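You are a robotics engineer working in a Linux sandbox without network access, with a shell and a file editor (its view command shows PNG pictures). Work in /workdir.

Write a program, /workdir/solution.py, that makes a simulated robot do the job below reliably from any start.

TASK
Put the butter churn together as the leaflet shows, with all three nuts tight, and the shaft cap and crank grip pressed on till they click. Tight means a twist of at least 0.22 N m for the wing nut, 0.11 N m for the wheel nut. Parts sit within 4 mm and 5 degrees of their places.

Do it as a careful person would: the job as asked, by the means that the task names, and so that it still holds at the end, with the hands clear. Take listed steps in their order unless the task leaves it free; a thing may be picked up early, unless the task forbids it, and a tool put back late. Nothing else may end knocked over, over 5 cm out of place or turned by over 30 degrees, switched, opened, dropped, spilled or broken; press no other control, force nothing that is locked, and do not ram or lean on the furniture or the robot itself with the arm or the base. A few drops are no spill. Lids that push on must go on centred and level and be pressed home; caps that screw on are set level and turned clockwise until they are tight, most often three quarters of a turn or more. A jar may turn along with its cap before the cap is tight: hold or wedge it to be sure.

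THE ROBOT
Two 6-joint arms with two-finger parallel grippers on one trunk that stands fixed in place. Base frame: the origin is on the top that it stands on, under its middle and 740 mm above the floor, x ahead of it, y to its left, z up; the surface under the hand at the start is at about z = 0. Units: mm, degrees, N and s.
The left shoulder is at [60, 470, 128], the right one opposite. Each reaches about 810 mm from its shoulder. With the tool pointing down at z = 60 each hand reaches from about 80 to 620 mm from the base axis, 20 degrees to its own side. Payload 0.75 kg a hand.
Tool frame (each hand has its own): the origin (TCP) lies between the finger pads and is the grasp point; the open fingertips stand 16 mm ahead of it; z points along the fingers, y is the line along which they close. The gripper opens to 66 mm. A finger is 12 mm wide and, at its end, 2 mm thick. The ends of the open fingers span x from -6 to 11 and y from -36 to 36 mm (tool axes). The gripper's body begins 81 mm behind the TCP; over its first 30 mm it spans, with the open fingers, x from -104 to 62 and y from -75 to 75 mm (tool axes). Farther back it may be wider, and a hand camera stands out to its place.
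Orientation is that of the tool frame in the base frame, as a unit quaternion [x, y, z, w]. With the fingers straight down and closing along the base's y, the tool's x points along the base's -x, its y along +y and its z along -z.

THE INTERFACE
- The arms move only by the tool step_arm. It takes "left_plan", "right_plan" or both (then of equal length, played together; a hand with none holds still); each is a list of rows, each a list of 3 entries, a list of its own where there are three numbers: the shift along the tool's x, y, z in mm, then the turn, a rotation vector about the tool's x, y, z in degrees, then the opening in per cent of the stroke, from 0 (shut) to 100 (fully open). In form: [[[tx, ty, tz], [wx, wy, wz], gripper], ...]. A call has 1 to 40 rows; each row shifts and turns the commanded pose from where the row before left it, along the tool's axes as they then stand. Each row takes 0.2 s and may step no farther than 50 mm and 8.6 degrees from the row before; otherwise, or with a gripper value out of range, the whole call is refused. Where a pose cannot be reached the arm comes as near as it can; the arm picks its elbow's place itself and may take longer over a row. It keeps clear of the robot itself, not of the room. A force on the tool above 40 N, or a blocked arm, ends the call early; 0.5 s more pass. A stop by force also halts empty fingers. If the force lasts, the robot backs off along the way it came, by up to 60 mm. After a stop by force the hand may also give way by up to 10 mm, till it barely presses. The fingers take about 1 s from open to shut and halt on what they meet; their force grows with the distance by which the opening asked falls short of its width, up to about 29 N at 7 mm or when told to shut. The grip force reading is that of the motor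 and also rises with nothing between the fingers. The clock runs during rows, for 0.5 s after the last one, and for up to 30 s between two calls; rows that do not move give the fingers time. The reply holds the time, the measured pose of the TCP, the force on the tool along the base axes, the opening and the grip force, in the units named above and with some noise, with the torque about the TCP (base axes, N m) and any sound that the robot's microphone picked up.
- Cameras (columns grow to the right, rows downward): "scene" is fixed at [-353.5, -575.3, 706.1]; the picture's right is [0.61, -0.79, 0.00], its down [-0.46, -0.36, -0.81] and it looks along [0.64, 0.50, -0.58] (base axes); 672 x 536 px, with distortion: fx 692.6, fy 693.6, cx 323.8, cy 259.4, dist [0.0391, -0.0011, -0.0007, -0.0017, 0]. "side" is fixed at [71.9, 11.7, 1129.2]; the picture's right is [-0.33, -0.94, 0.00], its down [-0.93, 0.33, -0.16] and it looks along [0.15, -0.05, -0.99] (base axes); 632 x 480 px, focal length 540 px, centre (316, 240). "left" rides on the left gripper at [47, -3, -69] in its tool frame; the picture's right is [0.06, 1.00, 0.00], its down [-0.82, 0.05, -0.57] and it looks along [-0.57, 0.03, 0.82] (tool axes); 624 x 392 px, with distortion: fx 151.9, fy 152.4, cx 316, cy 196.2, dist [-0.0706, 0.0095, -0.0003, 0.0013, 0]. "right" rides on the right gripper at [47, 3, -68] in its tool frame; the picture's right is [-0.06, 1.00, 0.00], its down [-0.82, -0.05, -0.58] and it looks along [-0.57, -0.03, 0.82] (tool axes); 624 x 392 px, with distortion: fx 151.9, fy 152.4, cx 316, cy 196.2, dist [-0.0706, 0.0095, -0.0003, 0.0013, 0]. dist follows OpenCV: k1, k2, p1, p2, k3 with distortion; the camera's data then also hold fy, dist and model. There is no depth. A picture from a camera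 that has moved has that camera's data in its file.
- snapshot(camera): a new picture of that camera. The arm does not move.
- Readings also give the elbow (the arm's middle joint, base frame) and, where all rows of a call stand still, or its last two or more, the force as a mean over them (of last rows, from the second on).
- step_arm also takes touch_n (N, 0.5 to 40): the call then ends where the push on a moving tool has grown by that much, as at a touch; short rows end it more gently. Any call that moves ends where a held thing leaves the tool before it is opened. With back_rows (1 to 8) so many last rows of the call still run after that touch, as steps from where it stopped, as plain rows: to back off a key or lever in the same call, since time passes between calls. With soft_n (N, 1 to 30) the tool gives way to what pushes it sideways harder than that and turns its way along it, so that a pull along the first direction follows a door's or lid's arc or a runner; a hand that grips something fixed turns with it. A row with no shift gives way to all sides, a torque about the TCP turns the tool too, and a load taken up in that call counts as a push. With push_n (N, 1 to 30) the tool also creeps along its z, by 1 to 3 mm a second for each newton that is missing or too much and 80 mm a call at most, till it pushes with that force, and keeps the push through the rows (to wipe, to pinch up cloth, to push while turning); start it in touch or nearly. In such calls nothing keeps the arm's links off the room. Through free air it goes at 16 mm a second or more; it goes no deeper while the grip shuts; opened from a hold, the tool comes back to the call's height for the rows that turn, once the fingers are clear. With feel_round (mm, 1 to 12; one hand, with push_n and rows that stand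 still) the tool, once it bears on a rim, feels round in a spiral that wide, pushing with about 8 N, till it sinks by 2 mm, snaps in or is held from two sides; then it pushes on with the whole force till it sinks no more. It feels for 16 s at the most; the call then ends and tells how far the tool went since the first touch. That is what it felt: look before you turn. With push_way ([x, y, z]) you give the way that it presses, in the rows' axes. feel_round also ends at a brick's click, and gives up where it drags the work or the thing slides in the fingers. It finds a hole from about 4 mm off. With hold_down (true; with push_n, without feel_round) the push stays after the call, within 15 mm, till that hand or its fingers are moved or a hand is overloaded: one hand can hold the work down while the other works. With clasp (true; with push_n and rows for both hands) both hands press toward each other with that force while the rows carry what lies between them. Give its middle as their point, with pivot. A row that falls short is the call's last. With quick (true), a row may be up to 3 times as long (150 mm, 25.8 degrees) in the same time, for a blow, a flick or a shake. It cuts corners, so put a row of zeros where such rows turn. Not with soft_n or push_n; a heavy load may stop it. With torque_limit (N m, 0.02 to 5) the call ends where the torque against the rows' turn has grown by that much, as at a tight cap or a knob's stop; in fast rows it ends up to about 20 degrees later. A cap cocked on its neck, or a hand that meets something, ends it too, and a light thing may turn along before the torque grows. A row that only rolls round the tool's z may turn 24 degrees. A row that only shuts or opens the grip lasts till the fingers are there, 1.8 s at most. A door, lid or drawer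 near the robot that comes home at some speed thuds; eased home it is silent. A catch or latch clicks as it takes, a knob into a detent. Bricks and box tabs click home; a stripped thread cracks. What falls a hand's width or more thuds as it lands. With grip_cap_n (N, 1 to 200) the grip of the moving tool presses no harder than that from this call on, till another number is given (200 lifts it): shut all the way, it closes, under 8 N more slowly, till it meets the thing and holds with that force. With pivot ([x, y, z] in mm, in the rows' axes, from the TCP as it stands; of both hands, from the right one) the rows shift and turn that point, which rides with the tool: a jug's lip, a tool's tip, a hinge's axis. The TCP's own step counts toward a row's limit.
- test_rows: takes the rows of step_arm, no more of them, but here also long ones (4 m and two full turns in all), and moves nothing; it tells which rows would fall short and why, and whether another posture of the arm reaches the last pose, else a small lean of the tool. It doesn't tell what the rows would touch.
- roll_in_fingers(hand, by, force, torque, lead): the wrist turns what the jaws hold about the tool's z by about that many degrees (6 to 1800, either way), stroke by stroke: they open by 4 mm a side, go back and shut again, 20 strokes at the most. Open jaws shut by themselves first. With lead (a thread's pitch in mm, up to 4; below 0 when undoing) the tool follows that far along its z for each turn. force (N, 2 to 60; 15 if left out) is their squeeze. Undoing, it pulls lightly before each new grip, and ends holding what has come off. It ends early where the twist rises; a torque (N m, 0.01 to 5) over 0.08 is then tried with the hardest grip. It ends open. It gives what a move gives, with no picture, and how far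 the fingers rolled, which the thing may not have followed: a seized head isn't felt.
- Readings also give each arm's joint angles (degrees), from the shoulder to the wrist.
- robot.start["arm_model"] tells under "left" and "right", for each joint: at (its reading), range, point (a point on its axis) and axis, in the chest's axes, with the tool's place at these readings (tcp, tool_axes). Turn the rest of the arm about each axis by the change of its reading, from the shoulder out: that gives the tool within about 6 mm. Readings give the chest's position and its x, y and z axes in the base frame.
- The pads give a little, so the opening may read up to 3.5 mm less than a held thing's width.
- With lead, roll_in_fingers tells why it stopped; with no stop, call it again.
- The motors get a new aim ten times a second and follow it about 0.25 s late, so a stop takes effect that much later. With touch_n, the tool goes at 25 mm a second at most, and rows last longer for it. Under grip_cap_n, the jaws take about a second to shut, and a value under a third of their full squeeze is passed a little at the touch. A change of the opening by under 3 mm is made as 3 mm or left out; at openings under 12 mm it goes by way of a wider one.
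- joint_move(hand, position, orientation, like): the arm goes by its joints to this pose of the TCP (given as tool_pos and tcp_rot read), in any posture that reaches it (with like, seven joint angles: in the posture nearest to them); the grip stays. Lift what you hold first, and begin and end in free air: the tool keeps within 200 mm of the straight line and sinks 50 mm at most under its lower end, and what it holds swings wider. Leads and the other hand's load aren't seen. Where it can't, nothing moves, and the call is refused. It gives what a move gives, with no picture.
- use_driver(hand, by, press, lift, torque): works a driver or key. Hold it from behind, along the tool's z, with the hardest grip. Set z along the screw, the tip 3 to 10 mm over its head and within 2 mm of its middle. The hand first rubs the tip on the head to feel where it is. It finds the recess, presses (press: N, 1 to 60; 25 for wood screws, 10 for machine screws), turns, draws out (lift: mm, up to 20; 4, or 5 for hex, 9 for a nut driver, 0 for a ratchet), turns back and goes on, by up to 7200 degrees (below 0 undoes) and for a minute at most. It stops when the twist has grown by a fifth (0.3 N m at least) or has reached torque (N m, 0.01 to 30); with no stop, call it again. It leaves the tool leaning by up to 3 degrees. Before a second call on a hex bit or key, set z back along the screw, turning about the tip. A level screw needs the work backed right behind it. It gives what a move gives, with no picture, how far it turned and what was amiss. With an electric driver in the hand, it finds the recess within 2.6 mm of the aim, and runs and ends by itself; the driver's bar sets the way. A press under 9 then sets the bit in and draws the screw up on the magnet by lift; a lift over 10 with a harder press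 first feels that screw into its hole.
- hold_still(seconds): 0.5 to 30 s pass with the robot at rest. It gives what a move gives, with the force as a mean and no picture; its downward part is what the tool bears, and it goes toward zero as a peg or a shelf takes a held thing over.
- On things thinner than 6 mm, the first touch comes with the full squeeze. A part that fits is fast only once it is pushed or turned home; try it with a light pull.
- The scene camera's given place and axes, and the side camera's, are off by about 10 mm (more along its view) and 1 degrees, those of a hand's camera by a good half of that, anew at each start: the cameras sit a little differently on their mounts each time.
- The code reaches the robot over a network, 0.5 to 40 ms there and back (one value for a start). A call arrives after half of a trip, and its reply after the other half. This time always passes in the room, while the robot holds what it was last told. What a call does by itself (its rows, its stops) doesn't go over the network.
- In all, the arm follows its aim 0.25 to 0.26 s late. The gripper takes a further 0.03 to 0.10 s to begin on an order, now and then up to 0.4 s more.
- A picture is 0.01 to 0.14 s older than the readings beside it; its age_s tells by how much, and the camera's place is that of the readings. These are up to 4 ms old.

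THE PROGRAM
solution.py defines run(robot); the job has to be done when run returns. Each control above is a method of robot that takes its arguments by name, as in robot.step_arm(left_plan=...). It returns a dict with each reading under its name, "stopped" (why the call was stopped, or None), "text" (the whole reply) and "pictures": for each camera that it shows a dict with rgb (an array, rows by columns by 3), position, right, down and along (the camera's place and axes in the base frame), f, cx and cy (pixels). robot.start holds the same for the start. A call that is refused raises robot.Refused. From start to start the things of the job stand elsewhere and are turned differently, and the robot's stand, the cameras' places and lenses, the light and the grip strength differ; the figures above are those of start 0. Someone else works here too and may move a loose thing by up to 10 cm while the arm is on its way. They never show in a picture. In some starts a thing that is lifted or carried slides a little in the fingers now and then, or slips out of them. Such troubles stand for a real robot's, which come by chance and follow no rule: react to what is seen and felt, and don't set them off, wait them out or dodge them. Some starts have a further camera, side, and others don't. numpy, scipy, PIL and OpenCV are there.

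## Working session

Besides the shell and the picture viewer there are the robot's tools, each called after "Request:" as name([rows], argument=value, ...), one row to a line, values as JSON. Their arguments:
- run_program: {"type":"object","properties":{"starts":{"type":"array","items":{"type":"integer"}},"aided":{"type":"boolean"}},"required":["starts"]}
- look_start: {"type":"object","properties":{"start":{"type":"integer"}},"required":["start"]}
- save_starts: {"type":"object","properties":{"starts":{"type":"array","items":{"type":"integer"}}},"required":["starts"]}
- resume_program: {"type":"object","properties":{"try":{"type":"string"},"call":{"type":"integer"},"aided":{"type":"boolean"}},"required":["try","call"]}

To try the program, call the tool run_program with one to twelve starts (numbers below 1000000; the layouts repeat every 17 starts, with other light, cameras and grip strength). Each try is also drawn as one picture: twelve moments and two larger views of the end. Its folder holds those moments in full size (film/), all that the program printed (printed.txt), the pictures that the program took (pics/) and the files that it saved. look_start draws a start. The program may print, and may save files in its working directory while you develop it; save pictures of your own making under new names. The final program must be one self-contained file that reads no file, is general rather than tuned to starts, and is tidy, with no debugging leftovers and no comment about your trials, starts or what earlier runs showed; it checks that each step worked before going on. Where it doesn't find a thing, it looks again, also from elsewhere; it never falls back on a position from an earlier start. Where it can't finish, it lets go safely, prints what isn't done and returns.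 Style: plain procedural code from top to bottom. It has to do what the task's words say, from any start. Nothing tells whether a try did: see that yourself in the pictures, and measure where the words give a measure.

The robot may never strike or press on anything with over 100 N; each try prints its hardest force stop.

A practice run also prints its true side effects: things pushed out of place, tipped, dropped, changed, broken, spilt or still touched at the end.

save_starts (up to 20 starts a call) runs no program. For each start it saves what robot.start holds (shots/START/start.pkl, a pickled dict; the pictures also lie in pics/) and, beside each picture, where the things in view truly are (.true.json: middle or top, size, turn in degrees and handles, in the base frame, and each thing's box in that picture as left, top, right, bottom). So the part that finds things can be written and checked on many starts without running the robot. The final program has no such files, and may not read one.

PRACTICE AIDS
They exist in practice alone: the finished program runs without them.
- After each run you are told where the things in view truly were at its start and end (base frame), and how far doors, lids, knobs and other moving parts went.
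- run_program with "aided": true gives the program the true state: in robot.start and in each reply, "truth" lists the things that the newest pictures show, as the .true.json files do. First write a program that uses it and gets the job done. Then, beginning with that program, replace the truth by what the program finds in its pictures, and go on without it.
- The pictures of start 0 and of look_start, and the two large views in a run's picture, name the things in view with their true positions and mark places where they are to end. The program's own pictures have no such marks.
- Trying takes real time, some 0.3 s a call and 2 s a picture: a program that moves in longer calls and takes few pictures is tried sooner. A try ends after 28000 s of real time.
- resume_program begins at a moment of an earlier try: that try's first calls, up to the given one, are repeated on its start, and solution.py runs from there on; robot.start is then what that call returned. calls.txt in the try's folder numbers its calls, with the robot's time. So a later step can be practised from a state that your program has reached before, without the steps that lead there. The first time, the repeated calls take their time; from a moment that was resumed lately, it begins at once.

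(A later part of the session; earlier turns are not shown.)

```bash
cd /workdir; cat src/h_seat.py src/i_screw.py
```

```text
# ---------------------------------------------------------------- putting a part in its place

# Where each part belongs: the part that it sits on, its place in that one's axes (one for each of its kind), and how
# far above its place it first meets something.
PLACES = {
    "jar": ("base", [(0, 0, 10)], 5.5),
    "shaft": ("jar", [(0, 0, 7)], 24.5),
    "paddle": ("shaft", [(0, 0, 30), (0, 0, 60)], None),
    "seal": ("jar", [(0, 0, 101)], 11),
    "lid": ("base", [(0, 0, 125)], 23),
    "wing nut": ("lid", [(STUD, 0, 14), (-STUD, 0, 14)], 12),
    "cork": ("lid", [(0, CORK_HOLE, 2.5)], 11.5),
    "pinion": ("shaft", [(0, 0, 134)], None),
    "cap": ("shaft", [(0, 0, 151)], None),
    "spacer": ("lid", [(0, AXLE, 14)], 41),
    "wheel": ("lid", [(0, AXLE, 26)], 29),
    "wheel nut": ("lid", [(0, AXLE, 47)], 12),
    "grip": ("wheel", [(CRANK, 0, 13)], 14),
}
SHAFT_LENGTH = 157.5
NUTS = ("wing nut", "wheel nut")
# The steps in degrees by which parts that fit only in certain turns are twisted where they stall.
TWISTS = {"lid": 0.8, "paddle": 3, "pinion": 3.5, "wheel": 2.3}
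# How far beside the place that was seen each further try is aimed, in the part's axes.
NUDGES = 1.2 * np.array([[0, 0, 0], [0, 0, 0], [1, 0, 0], [-1, 0, 0], [0, 1, 0], [0, -1, 0]])


def lid_yaw():
    """The lid's turn on the studs that has its axle on the far side."""
    axes = named("base").axes
    return bearing(axes[:, 0]) + 180 * (axes[0, 1] < 0)


def seat_of(part):
    """Where a part belongs as the churn stands now: its place, the mouth where it starts on, and the turns that fit."""
    host, places, entry = PLACES[part.name]
    host, shaft = named(host), named("shaft")
    p = host.p + host.axes @ places[part.slot]
    mouth = shaft.p + SHAFT_LENGTH * shaft.axes[:, 2] if entry is None or part.name == "lid" else p + entry * UP
    if part.name == "lid":
        yaws = [lid_yaw(), lid_yaw() + 180]
    elif part.name in ("paddle", "pinion"):
        yaws = bearing(shaft.axes[:, 0]) + np.arange(0, 360, 90)
    elif part.name == "wheel":
        pinion = named("pinion")
        line = bearing(p - pinion.p)
        tooth = wrap(bearing(pinion.axes[:, 0]) + 18 - line, 36)
        yaws = line - tooth * 10 / 32 + 11.25 * np.array([8, -8, 6, -6, 4, -4, 2, -2, 0])
    else:
        yaws = range(0, 360, 15)
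    return Record(p=p, mouth=mouth, turns=[rot_z(yaw) for yaw in yaws])


def best_turn(arm, part, grasp, seat, balls):
    """The cost and the axes of the handiest turn in which a grasp can bring the part to its seat, or None."""
    lowest = at_height(seat.p, release_level(part, seat))
    rise = max(seat.mouth[2] + 15 - lowest[2], grasp.rise + 10, {"jar": 150, "shaft": 125, "seal": 80}.get(part.name, 0))
    costs = [strain_of_pose(arm, *holding_pose(grasp, lowest, axes), rise, grasp.opening, balls, 0.5) for axes in seat.turns]
    extra = 100 if part.name == "lid" else 1.5 if part.name == "wheel" else 0
    return min(((cost + extra * n, n, axes) for n, (cost, axes) in enumerate(zip(costs, seat.turns)) if cost is not None), default=None)


def release_level(part, seat):
    """The paddles slide the last of their way down the shaft by themselves."""
    return max(seat.p[2], 94) if part.name == "paddle" else seat.p[2]


def plan_fitting(arm, part, seat):
    """A grasp that suits both ends of the part's way: its cost, the arm and the grasp; or None."""
    pitches = (0,) if part.name in NUTS else PITCHES + (40,) * (part.name == "shaft")
    balls, best = things(but=part), None
    for grasp in ranked_grasps(arm, part, pitches):
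        if best and best[0] < grasp.cost + 2:
            break
        turn = best_turn(arm, part, grasp, seat, balls)
        if turn and (best is None or turn[0] + grasp.cost < best[0]):
            best = turn[0] + grasp.cost, arm, grasp
    return best


def plan_bringing(part, seat):
    """A plan for setting a part down nearer to being fitted: upright and handy if it can be, else at least elsewhere."""
    spots = free_spots(part, [np.array([np.r_[named("base").p, 110]])])
    handy = [spot for spot in spots if norm((spot - world.worker.shoulder)[:2]) < 560]
    away = [spot for spot in sorted(spots, key=lambda spot: norm(spot - world.worker.shoulder)) if norm(spot - part.p) > 50]
    return (plan_shifting(part, handy, lambda rest: upright(rest) and plan_fitting(world.worker, rest, seat))
            or plan_shifting(part, away, upright) or plan_shifting(part, away, can_be_taken)
            or plan_shifting(part, world.dice.permutation(away)) or plan_shifting(part, away, can_be_taken, snug=True))


def fetch(part, seat):
    """Takes the part with the hand that can best put it on; first brings it within reach, or stands it up, if need be."""
    for _ in range(5):
        examine(part)
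        if part.p[2] < 9 and not part.in_holder and not can_be_taken(part) and make_room(part):
            continue
        plans = [plan for arm in world.arms for plan in [upright(part) and plan_fitting(arm, part, seat)] if plan]
        if plans:
            _, arm, grasp = min(plans, key=lambda plan: plan[0])
            take(arm, part, grasp)
            return arm
        plan = plan_bringing(part, seat)
        if not plan:
            part.found = part.p[2] > 9 or part.in_holder  # something else may have been taken for it
            part.looked_at.append(part.p)
            break
        shift_part(part, *plan)
    raise Trouble("the %s cannot be taken" % part.name)


def gauge(view, parts):
    """How far a view shows fitted parts from where they are taken to be."""
    tracks = [track for part in parts for track in edge_tracks([view], part.shape, part.p, part.axes,
                                                               neighbours(part), part.p, np.eye(3))]
    total, stiffness = np.zeros(3), np.array([0.5, 0.5, 8.0])
    for reach in (3, 2, 2) if tracks else ():
        shifted = [(slopes, pixels + motion[:, :, :3] @ total, normals, motion) for slopes, pixels, normals, motion in tracks]
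        misfit, weight, change = edge_misfits(shifted, reach)
        a, step = change[:, :3], np.zeros(3)
        for _ in range(3):
            w = weight / (1 + ((misfit - a @ step) / 0.6) ** 2) / 1.5 ** 2
            step = np.linalg.solve(a.T @ (a * w[:, None]) + np.diag(stiffness), a.T @ (w * misfit) - total * stiffness)
        total += step
    return at_height(total, 0)


def landmarks(part):
    """The fitted parts by which a part is lined up with its mouth."""
    names = {"jar": ["base"], "shaft": ["jar"], "paddle": ["shaft"], "seal": ["jar", "base"], "lid": ["base", "seal"],
             "wing nut": ["lid", "base"], "pinion": ["lid", "shaft"], "cap": ["lid", "pinion", "shaft"],
             "wheel nut": ["lid", "wheel"], "grip": ["lid", "wheel"]}.get(part.name, ["lid"])
    return [named(name) for name in names]


def lower_to(arm, z):
    """Lowers the held part till its foot is at height z; tells whether it got there."""
    carry_along(arm)
    there = sink(arm, arm.p[2] - arm.held.p[2] + z)
    carry_along(arm)
    return there


def ease_down(arm, z, enough):
    """Lowers the held part toward height z, and twists it to and fro while it stalls above enough; tells whether it got past."""
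    part = arm.held
    lower_to(arm, z)
    for side in (1, 1, 1, -1, -1, -1, -1, -1, -1, 1, 1, 1) if part.name in TWISTS else ():
        if part.p[2] < enough:
            break
        shift(arm, np.zeros(3), side * TWISTS[part.name] * UP, part.p)
        lower_to(arm, z)
        note('  twist', side, part.p[2] - enough, arm.force)
    return part.p[2] < enough


def feel_for_mouth(arm):
    """Lets the held part feel round for the mouth that it stands on."""
    take_readings(world.robot.step_arm(**{arm.name + "_plan": [[[0, 0, 0], [0, 0, 0], 0]] * 3}, push_n=5, feel_round=3,
                                       push_way=(-arm.axes[2]).tolist()))
    arm.aim, arm.rows, arm.level = arm.q.copy(), np.inf, arm.p[2]
    note('felt', world.reply["stopped"])
    check_hold(arm)
    carry_along(arm)


def beside(arm, part, axes):
    """How far from its mouth a held part is looked at: the bearing must not be behind the shaft's collar, which looks like it."""
    side = axes @ part.in_hand_axes[1]
    return 25 * (part.name == "shaft") * np.sign(side @ (arm.shoulder - named("base").p)) * side


def slide_of(shaft):
    """How far the held shaft is taken to have slid down in the fingers."""
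    return (shaft.pinch - shaft.in_hand) @ shaft.in_hand_axes[:, 2] - GRIPS["shaft"][1]


def sound(arm, shaft):
    """Touches the jar's floor with the held shaft: seen from its end, a slide and a tilt look much alike. Gives a new view."""
    floor, start = named("jar").p[2] + 4, arm.p
    lower_to(arm, floor - slide_of(shaft) - 5)
    error = shaft.p[2] - floor
    note('sounded', slide_of(shaft), error, arm.force)
    relax(arm)
    move_to(arm, start + error * UP, step=8)
    view = look(arm)
    keep_hold(arm, view, fit_in_hand(view, shaft, (2, 1, 0.5, 1.5, 15, 15), error))
    shaft.sounded = slide_of(shaft)
    return view


def start_on(arm, part, seat, axes, mouth, guides, back=16, tried=0):
    """Lines the held part up over a mouth by sight of some fitted parts, and lowers it till it has entered.

    Gives up at once, and tells so, if the part has slid in the fingers."""
    hover, depth = mouth + 5 * UP, {"shaft": 12, "lid": 9}.get(part.name, 3)
    entered = max(mouth[2] - depth, seat.p[2] + 1.5 + 1.5 * (part.name == "cap"))
    holes = np.array([(0, 0, 0)] + (PLACES["wing nut"][1] if part.name == "lid" and back < 16 else []))
    for attempt, nudge in enumerate(np.roll(NUDGES, -tried, 0)):
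        settle(arm, *holding_pose(part, hover + 0.25 * back * UP + beside(arm, part, axes), axes), 1.5, back=back, tries=2)
        view = look(arm)
        measure_hold(arm, view)
        if part.name == "shaft" and abs(slide_of(part) - part.sounded) > 4 and abs(part.grasp.pitch) < 20:
            view = sound(arm, part)
        if has_slid(part):
            move_to(arm, arm.p + 15 * UP)
            return False
        if part.name == "jar" and refit(Record(**vars(named("base")), stands_for=named("base")), [view], 1) < 0.2:
            raise Trouble("the base is not where it was")
        off = gauge(view, guides)
        miss = settle(arm, *holding_pose(part, hover + off + axes @ nudge, axes), 0.5, part.in_hand + holes @ part.in_hand_axes.T, back)
        note('gauge', off, 'miss', miss.ravel(), seen(part.name))
        if not ease_down(arm, max(mouth[2] - depth - 3, seat.p[2] - 3), entered) and attempt % 2 and part.shape.radius < 25:
            feel_for_mouth(arm)
        note('entered', part.p - mouth, arm.force)
        if part.p[2] < entered and norm((part.p - mouth)[:2]) < 6:
            return True
        relax(arm)
        move_to(arm, arm.p + (0.75 * back + max(mouth[2] - part.p[2], 0)) * UP)
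    raise Trouble("the %s does not go on" % part.name)


def put_on(arm, part, seat, tried=0):
    """Brings the held part down into its place, as far as it will go; the hand keeps hold of it."""
    for slides in range(4):
        turn = best_turn(arm, part, part.grasp, seat, things(but=part))
        if turn is None:
            raise Trouble("the %s cannot be brought to its place" % part.name)
        axes = turn[2]
        if part.name in NUTS:
            axes = rot_z(joints_for(arm, *holding_pose(part, seat.p, axes))[5] + 150) @ axes
        travel(arm, *holding_pose(part, seat.mouth + 20 * UP + beside(arm, part, axes), axes))
        if start_on(arm, part, seat, axes, seat.mouth, landmarks(part), tried=tried):
            break
        if part.shape.radius < 25 and part.name != "shaft" or slides == 3:
            raise Trouble("the %s has slid in the fingers" % part.name)
    if part.name == "lid":
        studs = seat.p + PLACES["lid"][2] * UP
        ease_down(arm, studs[2] + 7, studs[2] + 9)
        if not start_on(arm, part, seat, axes, studs, [named("base")], 8):
            raise Trouble("the lid has slid in the fingers")
    if part.name not in NUTS:
        level = release_level(part, seat)
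        ease_down(arm, level - 3, level + 2.5)
        if part.name == "cap" and world.clicks == part.clicks:
            bear_down(arm, part.p, 16)
        else:
            ease_off(arm, 4)
    note('down', part.p - seat.p, arm.force)


# ---------------------------------------------------------------- screwing and pressing

# For each nut: the thread's pitch, and the twist in N m, beyond the wrist's own friction, at which it is left.
THREADS = {"wing nut": (1.25, 0.45), "wheel nut": (1.0, 0.2)}


def wind(arm, nut, angle, pitch, pace, **options):
    """Takes the hand clockwise round the nut's axis, pace degrees a row, sinking by pitch a turn; gives the angle made."""
    count, roll = int(abs(angle) / pace) + 1, arm.q[5]
    joints = np.array([joints_for(arm, *holding_pose(nut.grasp, sunk(nut, pitch * a / 360), rot_z(-a) @ nut.axes))
                       for a in np.linspace(0, angle, count + 1)])
    joints[:, 5] = np.unwrap(joints[:, 5], period=360)
    stopped = drive(arm, arm.aim + joints[1:] - joints[0], still=1, **options)
    return arm.q[5] - roll, stopped


def sunk(nut, by):
    return at_height(nut.p, max(nut.p[2] - by, nut.floor))


def turn_nut(arm, nut, angle, pace, **options):
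    pitch = THREADS[nut.name][0]
    made, stopped = wind(arm, nut, angle, pitch, pace, **options)
    nut.p, nut.axes = sunk(nut, pitch * made / 360), rot_z(-made) @ nut.axes
    return made, stopped


def holds_nut(arm, nut):
    return nut.grasp.width - 6 < arm.opening < nut.grasp.width + 3


def close_on_nut(arm, nut):
    """Lines the open fingers up with a nut on its thread, by sight, and shuts them on it."""
    for _ in range(3):
        view = look(arm)
        for spread in (2, 7):
            p, axes, support = fit([view], nut.shape, nut.p, nut.axes, [spread, spread, 0.2, 0, 0, nut.shape.period / 2])
            if is_seen(nut, support - 0.08):
                break
        note('  off', (nut.p - arm.p) @ arm.axes - nut.grasp.in_hand, p - nut.p, rot_vector(axes @ nut.axes.T)[2])
        if is_seen(nut, support):
            past_stop = arm.q[5] - rot_vector(axes @ nut.axes.T)[2] < -160
            nut.p, nut.axes = at_height(p, max(p[2], nut.floor)), rot_z(-nut.shape.period * past_stop) @ axes
        edge_up(arm, *holding_pose(nut.grasp, nut.p, nut.axes))
        set_fingers(arm, 0)
        note('afresh', arm.opening, '%.1f' % arm.q[5], (nut.p - arm.p) @ arm.axes, '%.2f' % support, nut.p, seen(nut.name))
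        if holds_nut(arm, nut):
            return
        set_fingers(arm, 2 * nut.shape.radius + 7)
    leave_nut(arm, nut)
    nut.found = nut.fitted
    raise Trouble("the %s is not on its thread" % nut.name)


def grip_afresh(arm, nut):
    relax(arm)
    set_fingers(arm, 2 * nut.shape.radius + 7)
    arm.rows = np.inf
    reset_aim(arm)
    back = (arm.q[5] + 150) // nut.shape.period * nut.shape.period
    wind(arm, nut, -back, 0, 7)
    nut.axes = rot_z(back) @ nut.axes
    close_on_nut(arm, nut)


def twist(arm):
    return world.reply[arm.name + "_moment"][2]


def screw(arm, nut, most):
    """Turns a nut on by so many degrees at most, in small steps once it drags; tells whether it has become tight."""
    tight = THREADS[nut.name][1]
    total, idle, dragging = 0, [0.14], 0
    while total < most - 10:
        if arm.q[5] > (160 if dragging else 110) or not holds_nut(arm, nut):
            grip_afresh(arm, nut)
        if dragging:
            total += max(turn_nut(arm, nut, 4, 4)[0], 1)
            dragging = 15 if twist(arm) > np.median(idle) + 0.1 else dragging - 1
            note('  ', twist(arm), arm.opening)
            if twist(arm) > np.median(idle) + tight and holds_nut(arm, nut):
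                return True
            continue
        pace = 7 if nut.p[2] > nut.floor + 2 else 4.8
        made, stopped = turn_nut(arm, nut, min(150 - arm.q[5], most - total), pace, torque_limit=0.5 * tight)
        total += max(made, 10)
        note('stroke %.0f' % total, bool(stopped), twist(arm))
        if stopped or twist(arm) > np.median(idle) + 0.1:
            dragging = 15
        else:
            idle.append(twist(arm))
    return False


def catch_thread(arm, nut, seat):
    """Sets the held nut on its thread and gives it a first turn, till a light pull shows that it has caught."""
    for tried in range(len(NUDGES)):
        put_on(arm, nut, seat, tried)
        nut.p, nut.axes, nut.floor = at_height(nut.p, seat.p[2] + 7), rot_z(bearing(nut.axes[:, 0])), seat.p[2]
        turn_nut(arm, nut, 150 - arm.q[5], 7, torque_limit=0.5 * THREADS[nut.name][1])
        relax(arm)
        z = arm.p[2]
        shift(arm, 9 * UP, still=1)
        note('pull test', arm.p[2] - z, arm.force)
        if arm.p[2] < z + 4:
            return shift(arm, -9 * UP, still=1)
        move_to(arm, arm.p + 15 * UP)
    raise Trouble("the %s does not catch its thread" % nut.name)


def reach_for_nut(nut):
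    """Shuts the fingers of a hand on a nut that is on its thread; gives the arm."""
    choices = [(arm is not world.worker, joints_for(arm, grasp.p, grasp.axes)[5], arm, grasp)
               for arm in world.arms for grasp in ranked_grasps(arm, nut, [0])]
    if not choices:
        raise Trouble("the %s cannot be reached" % nut.name)
    _, _, arm, nut.grasp = min(choices, key=lambda choice: choice[:2])
    make_way(arm)
    set_fingers(arm, 2 * nut.shape.radius + 7)
    travel(arm, nut.grasp.p + 30 * UP, nut.grasp.axes)
    move_to(arm, nut.grasp.p, nut.grasp.axes, 8)
    close_on_nut(arm, nut)
    return arm


def leave_nut(arm, nut):
    relax(arm)
    set_fingers(arm, 2 * nut.shape.radius + 7)
    move_to(arm, arm.p + 40 * UP)


def poise(at, opening, yaws):
    """The handiest arm and pose with the fingertips at a point of the churn; where the hand leans, with their lower edge."""
    balls = things()
    poses = [(arm, at - axes @ [PAD + 4.7 * (pitch > 0), 0, 16], axes, pitch)
             for arm in world.arms for pitch in (0, 10, 20) for yaw in yaws for axes in [facing(yaw, pitch)]]
    costs = [strain_of_pose(arm, p + 14 * UP, axes, 14, opening, balls, -5) for arm, p, axes, _ in poses]
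    costs = [(cost + 2 * pitch + 20 * (arm is not world.worker) + 0.1 * norm(rot_vector(axes @ arm.axes.T)), n)
             for n, (cost, (arm, _, axes, pitch)) in enumerate(zip(costs, poses)) if cost is not None]
    if not costs:
        raise Trouble("the top of the churn cannot be reached")
    arm, p, axes, _ = poses[min(costs)[1]]
    make_way(arm)
    set_fingers(arm, opening)
    travel(arm, p + 22 * UP, axes)
    return arm, p, axes


def press(part, force):
    """Presses down on a part's top with the shut fingertips."""
    top = part.p + part.axes[:, 2] * (part.shape.height - 10) + polar(1.5 * (part.urged > 1), 137 * world.setbacks)
    arm, p, axes = poise(top, 0, range(0, 360, 15))
    settle(arm, p + 7 * UP, axes, 0.8, back=10, tries=4)
    shift(arm, -8 * UP)
    bear_down(arm, top, force)
    relax(arm)
    move_to(arm, p + 25 * UP, axes, 8)


def rock_wheel(wheel):
    """Nudges the crank pin to and fro, so that the wheel's teeth drop in between the pinion's."""
    pin = wheel.p + wheel.axes @ [CRANK, 0, 19]
    out = bearing(pin - wheel.p)
    arm, p, axes = poise(pin, 14, (out, out + 180))
    settle(arm, p + 14 * UP, axes, 1.0, back=10, tries=3)
    shift(arm, p - arm.p)
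    for side in (1, -1, 0):
        move_to(arm, p + polar(13 * side, out + 90), axes, 1.5)
    move_to(arm, p + 25 * UP, axes, 8)
```

```bash
cd /workdir; cat src/k_find.py
```

```text
# ---------------------------------------------------------------- finding the parts

# The range of each part's colour against the table's, in logarithms: lightness, red over green, green over blue.
BRASS = (-0.95, 0.1), (0.1, 0.35), (0.4, 1.1)
COLOURS = {
    "base": ((-0.5, -0.1), (-0.26, -0.13), (0.03, 0.14)),
    "lid": ((-0.35, 0.2), (0.1, 0.25), (0.19, 0.38)),
    "seal": ((-0.6, -0.1), (0.4, 0.9), (0.22, 0.55)),
    "wheel": ((-0.8, -0.1), (0.55, 1.4), (-0.05, 0.16)),
    "jar": ((-0.2, 0.0), (-0.12, -0.04), (-0.01, 0.03)),
    "paddle": ((-1.1, 0.1), (0.1, 0.27), (0.2, 0.45)),
    "cork": ((-0.5, 0.15), (0.14, 0.3), (0.24, 0.44)),
    "holder": ((-0.5, 0.2), (0.1, 0.25), (0.19, 0.38)),
    "grip": ((-1.3, -0.4), (0.12, 0.4), (0.02, 0.18)),
    "pinion": BRASS,
    "wing nut": BRASS,
    "spacer": ((-1.5, -0.4), (-0.05, 0.04), (-0.06, 0.04)),
    "cap": ((0.14, 0.7), (-0.04, 0.04), (-0.04, 0.04)),
    "wheel nut": ((-0.7, 0.5), (-0.04, 0.04), (-0.05, 0.04)),
}
LOOKALIKES = ("spacer", "cap", "wheel nut"), ("pinion", "wing nut"), ("paddle", "cork")
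BARE_TABLE = (-0.06, 0.06), (-0.02, 0.02), (-0.02, 0.02)
SHADED_TABLE = (-0.3, 0.12), (-0.03, 0.03), (-0.03, 0.03)


def rests(part):
    """The ways in which a part may rest: its axes and the height of its origin."""
    ways = [(np.eye(3), 0)]
    if part.name in ("wing nut", "grip") or part.dropped and part.name in LYING:
        ways.append(LYING[part.name])
    if part.dropped and part.name == "wing nut":
        ways.append((rot_x(124), 12.7))
    if part.dropped and part.name == "wheel nut":
        ways.append((rot_y(71.5), 7.4))
    if part.dropped and part.name in ("cork", "pinion", "cap", "wheel nut"):
        ways.append((rot_x(180), part.shape.height - 10))
    return ways


def open_pixels(view):
    """The pixels of a view that neither the hand nor the jar hides."""
    mask, jar = np.zeros(view.rgb.shape[:2], np.uint8), named("jar")
    mask[2:175, 2:-2] = 1
    if jar.found:
        rims = project(view, moved(jar.shape.balls, jar.p, jar.axes)[:, :3])
        cv2.fillPoly(mask, [cv2.convexHull(rims.astype(np.int32))], 0)
    return mask


def top_view(views):
    """The table as seen from above, in colours against the table's own: the median of the five best views of each cell."""
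    grid = MAP + np.float32([0, 0, 7])
    layers, weights = np.full((5,) + MAP.shape, np.inf, np.float32), np.zeros((5,) + MAP.shape[:2], np.float32)
    for view in views:
        pixels, distance = project(view, grid), norm(grid - view.eye)
        shown = sample(open_pixels(view), pixels) * (distance < 1.9 * view.eye[2])
        tones = np.log(view.rgb.astype(np.float32) + 6) - np.float32(view.table_light + view.table_hue)
        weight = shown * view.eye[2] ** 2 / distance ** 4
        better = weight > weights.min(0)
        cells = (weights.argmin(0)[better], *np.nonzero(better))
        layers[cells], weights[cells] = sample(tones, pixels)[better], weight[better]
    count = (weights > 0).sum(0)
    tones = np.take_along_axis(np.sort(layers, 0), ((count - 1).clip(0) // 2)[None, ..., None], 0)[0]
    tones[count == 0] = -3
    light = tones.mean(2)
    grey = np.float32((abs(tones - light[..., None]).max(2) < 0.04) & (abs(light) < 0.6))
    around = masked_blur(light, grey, 10)
    around = masked_blur(light, grey * (abs(light - around) < 0.1), 8)
    return np.dstack([light - around, tones[..., 0] - tones[..., 1], tones[..., 1] - tones[..., 2]])


def likeness(top, colour):
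    """How well each cell of the top view agrees with a range of colours, from 0 to 1."""
    low, high = np.float32(colour).T
    slack = np.float32([0.03, 0.006, 0.006]) + 0.12 * np.minimum(abs(low), abs(high))
    return np.exp(-0.5 * ((np.maximum(np.maximum(low - top, top - high), 0) / slack) ** 2).sum(2))


def silhouette(shape, p, axes, half):
    """The cells round the origin that a part covers."""
    marks = np.arange(-3 * half - 1, 3 * half + 2) * CELL / 3
    points = np.stack(np.meshgrid(marks, marks, [2.0, 7.0, 12.0], indexing="ij"), -1)
    covered = inside(shape, (points.reshape(-1, 3) - p) @ axes).reshape(points.shape[:3]).any(2)
    return cv2.resize(np.float32(covered), (2 * half + 1,) * 2, interpolation=cv2.INTER_AREA)


def free_cells(but=None):
    """The cells of the map that no known thing covers."""
    free = np.ones(MAP.shape[:2], np.float32)
    feet = [hoop(105, 0, 8, arm.shoulder[:2]) for arm in world.arms] + [hoop(60, 0, 8, (-10, 0)), world.leaflet_balls]
    for balls in feet + [footprint(part) for part in world.parts if part.found and part is not but]:
        outline = cv2.convexHull(np.round(map_pixels(balls)).astype(np.int32))
        cv2.fillPoly(free, [outline], 0)
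        cv2.polylines(free, [outline], True, 0, 5)
    return free


def lies_free(part):
    return sample(free_cells(part), map_pixels(middle(part))) > 0.5


def candidates(part, axes, z, top, count):
    """The likeliest poses in the top view of a part that rests in this way, each with its score."""
    shape = world.shapes.get(part.name + " from afar", part.shape)
    p = at_height(-axes[:, 2] * (shape.height - 10) / 2, z)
    half = int(max(shape.radius, 25) / CELL) + 12
    body = silhouette(shape, p, axes, half)
    away = ndimage.distance_transform_edt(body < 0.3) * CELL - {"jar": 14, "paddle": 7}.get(part.name, 0)
    rim = np.float32((away > 3) & (away < 11))
    like = likeness(top, COLOURS[part.name]) * (1 - likeness(top, BARE_TABLE)) * free_cells()
    unlike = np.maximum(like, 0.6 * (1 - likeness(top, SHADED_TABLE)))
    period = 360 if abs(axes[2, 2]) < 0.9 else shape.period * (shape.radius > 44 or part.name == "wing nut")
    yaws, scores = np.arange(0, max(period, 1), 6 if shape.radius > 60 else 15), []
    for yaw in yaws:
        turn = cv2.getRotationMatrix2D((half, half), float(yaw), 1)
        within, around = (cv2.warpAffine(k, turn, k.shape) / k.sum() for k in (body, rim))
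        scores.append(cv2.filter2D(like, -1, within) - cv2.filter2D(unlike, -1, around))
    score, found = np.max(scores, 0), []
    while len(found) < count and score.max() > 0.05:
        cell = np.unravel_index(score.argmax(), score.shape)
        turn = rot_z(yaws[np.argmax([s[cell] for s in scores])])
        found.append(Record(name=part.name, shape=shape, p=MAP[cell] + turn @ p, axes=turn @ axes, score=score[cell]))
        score[norm(MAP - MAP[cell]) < max(1.2 * shape.radius, 22)] = -1
    return found


def nearest_views(views, p, count):
    """The views that show a point of the table best."""
    shown = [view for view in views for u, v in [project(view, p)] if 20 < u < view.rgb.shape[1] - 20 and 15 < v < 170]
    return sorted(shown, key=lambda view: norm(view.eye - p))[:count]


def refit_either_way(part, views, spread):
    """Fits a part as it is taken to lie and, where that may be mistaken, also turned about."""
    turns = range(0, 360, 30) if part.name == "wheel" else (0, 180) if part.name == "lid" or abs(part.axes[2, 2]) < 0.9 else (0,)
    guesses = [Record(**{**vars(part), "p": middle(part) + rot_z(turn) @ (part.p - middle(part)),
                         "axes": rot_z(turn) @ part.axes, "stands_for": part}) for turn in turns]
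    supports = [refit(guess, views, spread) for guess in guesses]
    best = int(np.argmax([support * crispness(views, guess) ** 0.5 for guess, support in zip(guesses, supports)]))
    part.p, part.axes = guesses[best].p, guesses[best].axes
    return supports[best]


def find_parts(views, wanted):
    """Finds parts by their colour and outline from above, and proves each by its edges in the views."""
    for part in wanted:
        part.found = False
    if named("shaft").in_holder:
        named("shaft").found = named("holder").found
    top = top_view(views)
    for part in wanted:
        count = 3 if part.shape.radius > 50 else 14 if part.name == "wheel nut" else 8
        guesses, proven = [guess for rest in rests(part) for guess in candidates(part, *rest, top, count)], []
        for guess in sorted(guesses, key=lambda guess: -guess.score)[:count * (1 + part.dropped)]:
            near = nearest_views(views, middle(guess), 6)
            guess.support = refit_either_way(guess, near, {"jar": 8, "paddle": 9, "holder": 14, "wheel nut": 14}.get(part.name, 4))
            merit = (guess.score + (2.5 if len(near) > 1 else 1.7) * guess.support - 0.4 * sum(norm(guess.p - p) < 25 for p in part.looked_at)
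                     - part.p.any() * np.clip(norm((guess.p - part.p)[:2]) / 250 - 0.4, 0, 0.8))
            note('guess', part.name, guess.p, '%.2f %.2f' % (guess.score, guess.support), len(near))
            if guess.support > (0.36 if part.name in ("holder", "cork") else 0.2) and lies_free(guess):
                proven.append((merit, len(proven), guess))
                if merit > (1.8 if part.shape.radius > 20 else 2.3):
                    break
        if proven:
            guess = max(proven)[2]
            part.p, part.axes, part.support, part.found = guess.p, guess.axes, guess.support, True
        if proven and part.name == "jar":
            top = top_view(views)
        if proven and part.name == "holder" and named("shaft").in_holder:
            named("shaft").p, named("shaft").found = part.p + 4 * UP, True


def search(wanted):
    """Looks for parts again: first round the place where they were, then all over the table from new places."""
    for turn, count in ((0, 6), (5, 32), (-5, 32))[len(wanted) > 1:]:
        poses = [(arm, (out + turn, radius, z, yaw + 5 * turn, pitch, roll))
                 for arm in world.arms for out, radius, z, yaw, pitch, roll in MAIN_POSES + BACK_POSES]
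        nearness = [min(norm((survey_pose(arm, *pose)[0] - part.p)[:2]) for part in wanted) for arm, pose in poses]
        poses = [poses[n] for n in sorted(np.argsort(nearness)[:count])]
        views = []
        for arm in world.arms:
            if any(owner is arm for owner, _ in poses):
                make_way(arm)
                views += survey_views(arm, [pose for owner, pose in poses if owner is arm], 20)
        find_parts(views, wanted)
        wanted = [part for part in wanted if not part.found]
        if not wanted:
            return
    raise Missing("the %s is not to be found" % wanted[0].name)


def survey():
    """Finds the leaflet's stand, calibrates both arms and finds all parts."""
    for arm in world.arms:
        arm.errors = np.zeros(17)
        reset_aim(arm)
        rise(arm)
    for arm in world.arms:
        go_high(arm, *survey_pose(arm, 0, 250, HIGH))
    tracks = [track for arm in world.arms for track in leaflet_tracks(arm)]
    find_leaflet(tracks, 25)
    views = []
    for arm in world.arms:
        views += survey_views(arm, MAIN_POSES, 20) + survey_views(arm, BACK_POSES, 30)
        park(arm)
    gap = calibrate(views, ((16, 1), (10, 2), (4, 4)))
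    note('calibrated', len(views), gap)
    if gap > 3:
        raise Trouble("the arms cannot be calibrated")
    for track in tracks:
        for view, _ in track:
            place_camera(view)
    find_leaflet(tracks, 7)
    wanted = [part for part in world.parts if part.name in COLOURS]
    find_parts(views, wanted)
    if not all(part.found for part in wanted):
        search([part for part in wanted if not part.found])
    for part in wanted:
        if not is_seen(part, part.support - 0.05):
            examine(part)
    corners = [part.p for part in world.parts] + [arm.shoulder for arm in world.arms]
    world.table = cv2.convexHull(np.float32(corners)[:, :2].copy())


def stands_in_holder(shaft):
    """Fits the holder to pictures from close by, and the shaft in it; tells whether the shaft is there."""
    holder = named("holder")
    for _ in range(3):
        shaft.p, shaft.axes, shaft.found, shaft.in_holder = holder.p + 4 * UP, rot_z(bearing(shaft.axes[:, 0])), True, True
        arm = nearest_arm(holder.p)
        make_way(arm)
        views = look_round(arm, holder.p + 100 * UP, 145, (30, 45), (-40, 40))
        if is_seen(holder, refit(holder, views, 3)):
            shaft.p, shaft.axes, support = fit(views, shaft.shape, holder.p + 4 * UP, shaft.axes, [1, 1, 0, 1, 1, 30])
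            note('examine shaft', len(views), shaft.p, '%.2f' % support, seen('shaft'))
            shaft.found = shaft.in_holder = is_seen(shaft, support)
            return shaft.found
        holder.looked_at.append(holder.p)
        search([holder])
    raise Trouble("the shaft's holder cannot be made out")


def lookalikes(part):
    """The loose parts that may have been mistaken for this one."""
    kinds = next((kinds for kinds in LOOKALIKES if part.name in kinds), ())
    return [other for other in world.parts if other.name in kinds and other is not part and not other.fitted and other.p[2] < 15]


def examine(part):
    """Fits a loose part to pictures from close by; searches for it where it is gone."""
    where = part.p
    if part.name == "shaft" and (part.in_holder or not part.found):
        if stands_in_holder(part):
            return
        part.p, part.dropped = where, True
        raise Missing("the shaft is not in its holder")
    for _ in range(3):
        searched = not part.found
        if searched:
            search([part] + (lookalikes(part) if len(part.looked_at) + world.setbacks > 1 and part.looked_at else []))
        arm = nearest_arm(part.p)
        make_way(arm)
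        views = look_round(arm, middle(part), 92 + 0.8 * part.shape.radius + 0.6 * part.shape.height, (55, 68, 42), (-35, 35))
        support = fit_closely(part, views)
        if not (is_seen(part, support - 0.1) or part.dropped):
            part.dropped = True
            support = fit_closely(part, views)
        note('examine', part.name, len(views), part.p, part.axes[:, 2], bearing(part.axes[:, 0]), '%.2f' % support, seen(part.name))
        if is_seen(part, support) and (lies_free(part) or not searched):
            if part.name == "pinion" and upright(part):
                find_square(part, views + look_round(arm, part.p + 16 * UP, 78, (70, 60), (-45, 45)))
            return
        part.found = False
        part.looked_at.append(part.p)
    raise Trouble("the %s cannot be made out" % part.name)


def fit_closely(part, views):
    """Fits a resting part by its plain shape, in each way that it may have come to rest, then by its teeth if it has any."""
    plain = world.shapes.get(part.name + " from afar", world.shapes[part.name])
    guesses = [Record(**{**vars(part), "shape": plain, "stands_for": part})]
    for axes, z in rests(part) if part.dropped else ():
        for yaw in (0, 45, 90, 135) if abs(axes[2, 2]) < 0.9 else (bearing(part.axes[:, 0]),):
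            p = at_height(middle(part) - rot_z(yaw) @ axes[:, 2] * (plain.height - 10) / 2, z)
            guesses.append(Record(**{**vars(guesses[0]), "p": p, "axes": rot_z(yaw) @ axes}))
    supports = [refit_either_way(guess, views, 6 if part.dropped else 3.5) for guess in guesses]
    best, support = guesses[int(np.argmax(supports + 0.03 * np.array([upright(guess) for guess in guesses])))], max(supports)
    part.p, part.axes, part.shape = best.p, best.axes, world.shapes[part.name] if upright(best) else plain
    if part.shape is not plain:
        spread = [2.5, 2.5, 0, 0, 0, 4] if part.name == "wheel" else [1, 1, 0, 0, 0, 15]
        part.p, part.axes, fine = fit(views, part.shape, part.p, part.axes, spread, neighbours(part))
        support = max(support, fine)
    if part.name == "wheel":
        find_pin(part, views)
    note('closely', np.array(supports), support)
    return support


def find_pin(wheel, views):
    """Turns the wheel's model on by whole teeth till its crank pin agrees with the views."""
    turns = [rot_z(11.25 * k) @ wheel.axes for k in range(-16, 16)]
    supports = [fit(views, world.shapes["crank pin"], wheel.p, axes, [0.6, 0.6, 0, 0, 0, 0.7], search=False)[2] for axes in turns]
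    note('pin', np.argmax(supports) - 16, np.sort(supports)[-3:])
    if max(supports) > 0.15:
        wheel.axes = turns[int(np.argmax(supports))]


def find_square(pinion, views):
    """Turns the pinion's model on by whole teeth till its square hole agrees with the views."""
    pinion.p, pinion.axes, _ = fit(views, pinion.shape, pinion.p, pinion.axes, [0.7, 0.7, 0.5, 0, 0, 4], neighbours(pinion))
    turns = [rot_z(36 * k) @ pinion.axes for k in range(5)]
    supports = [fit(views, world.shapes["pinion's hole"], pinion.p, axes, [0.2, 0.2, 0.2, 0, 0, 0.3], search=False)[2] for axes in turns]
    pinion.axes = turns[int(np.argmax(supports))]
    note('square', len(views), np.array(supports), bearing(pinion.axes[:, 0]), seen('pinion'))
```

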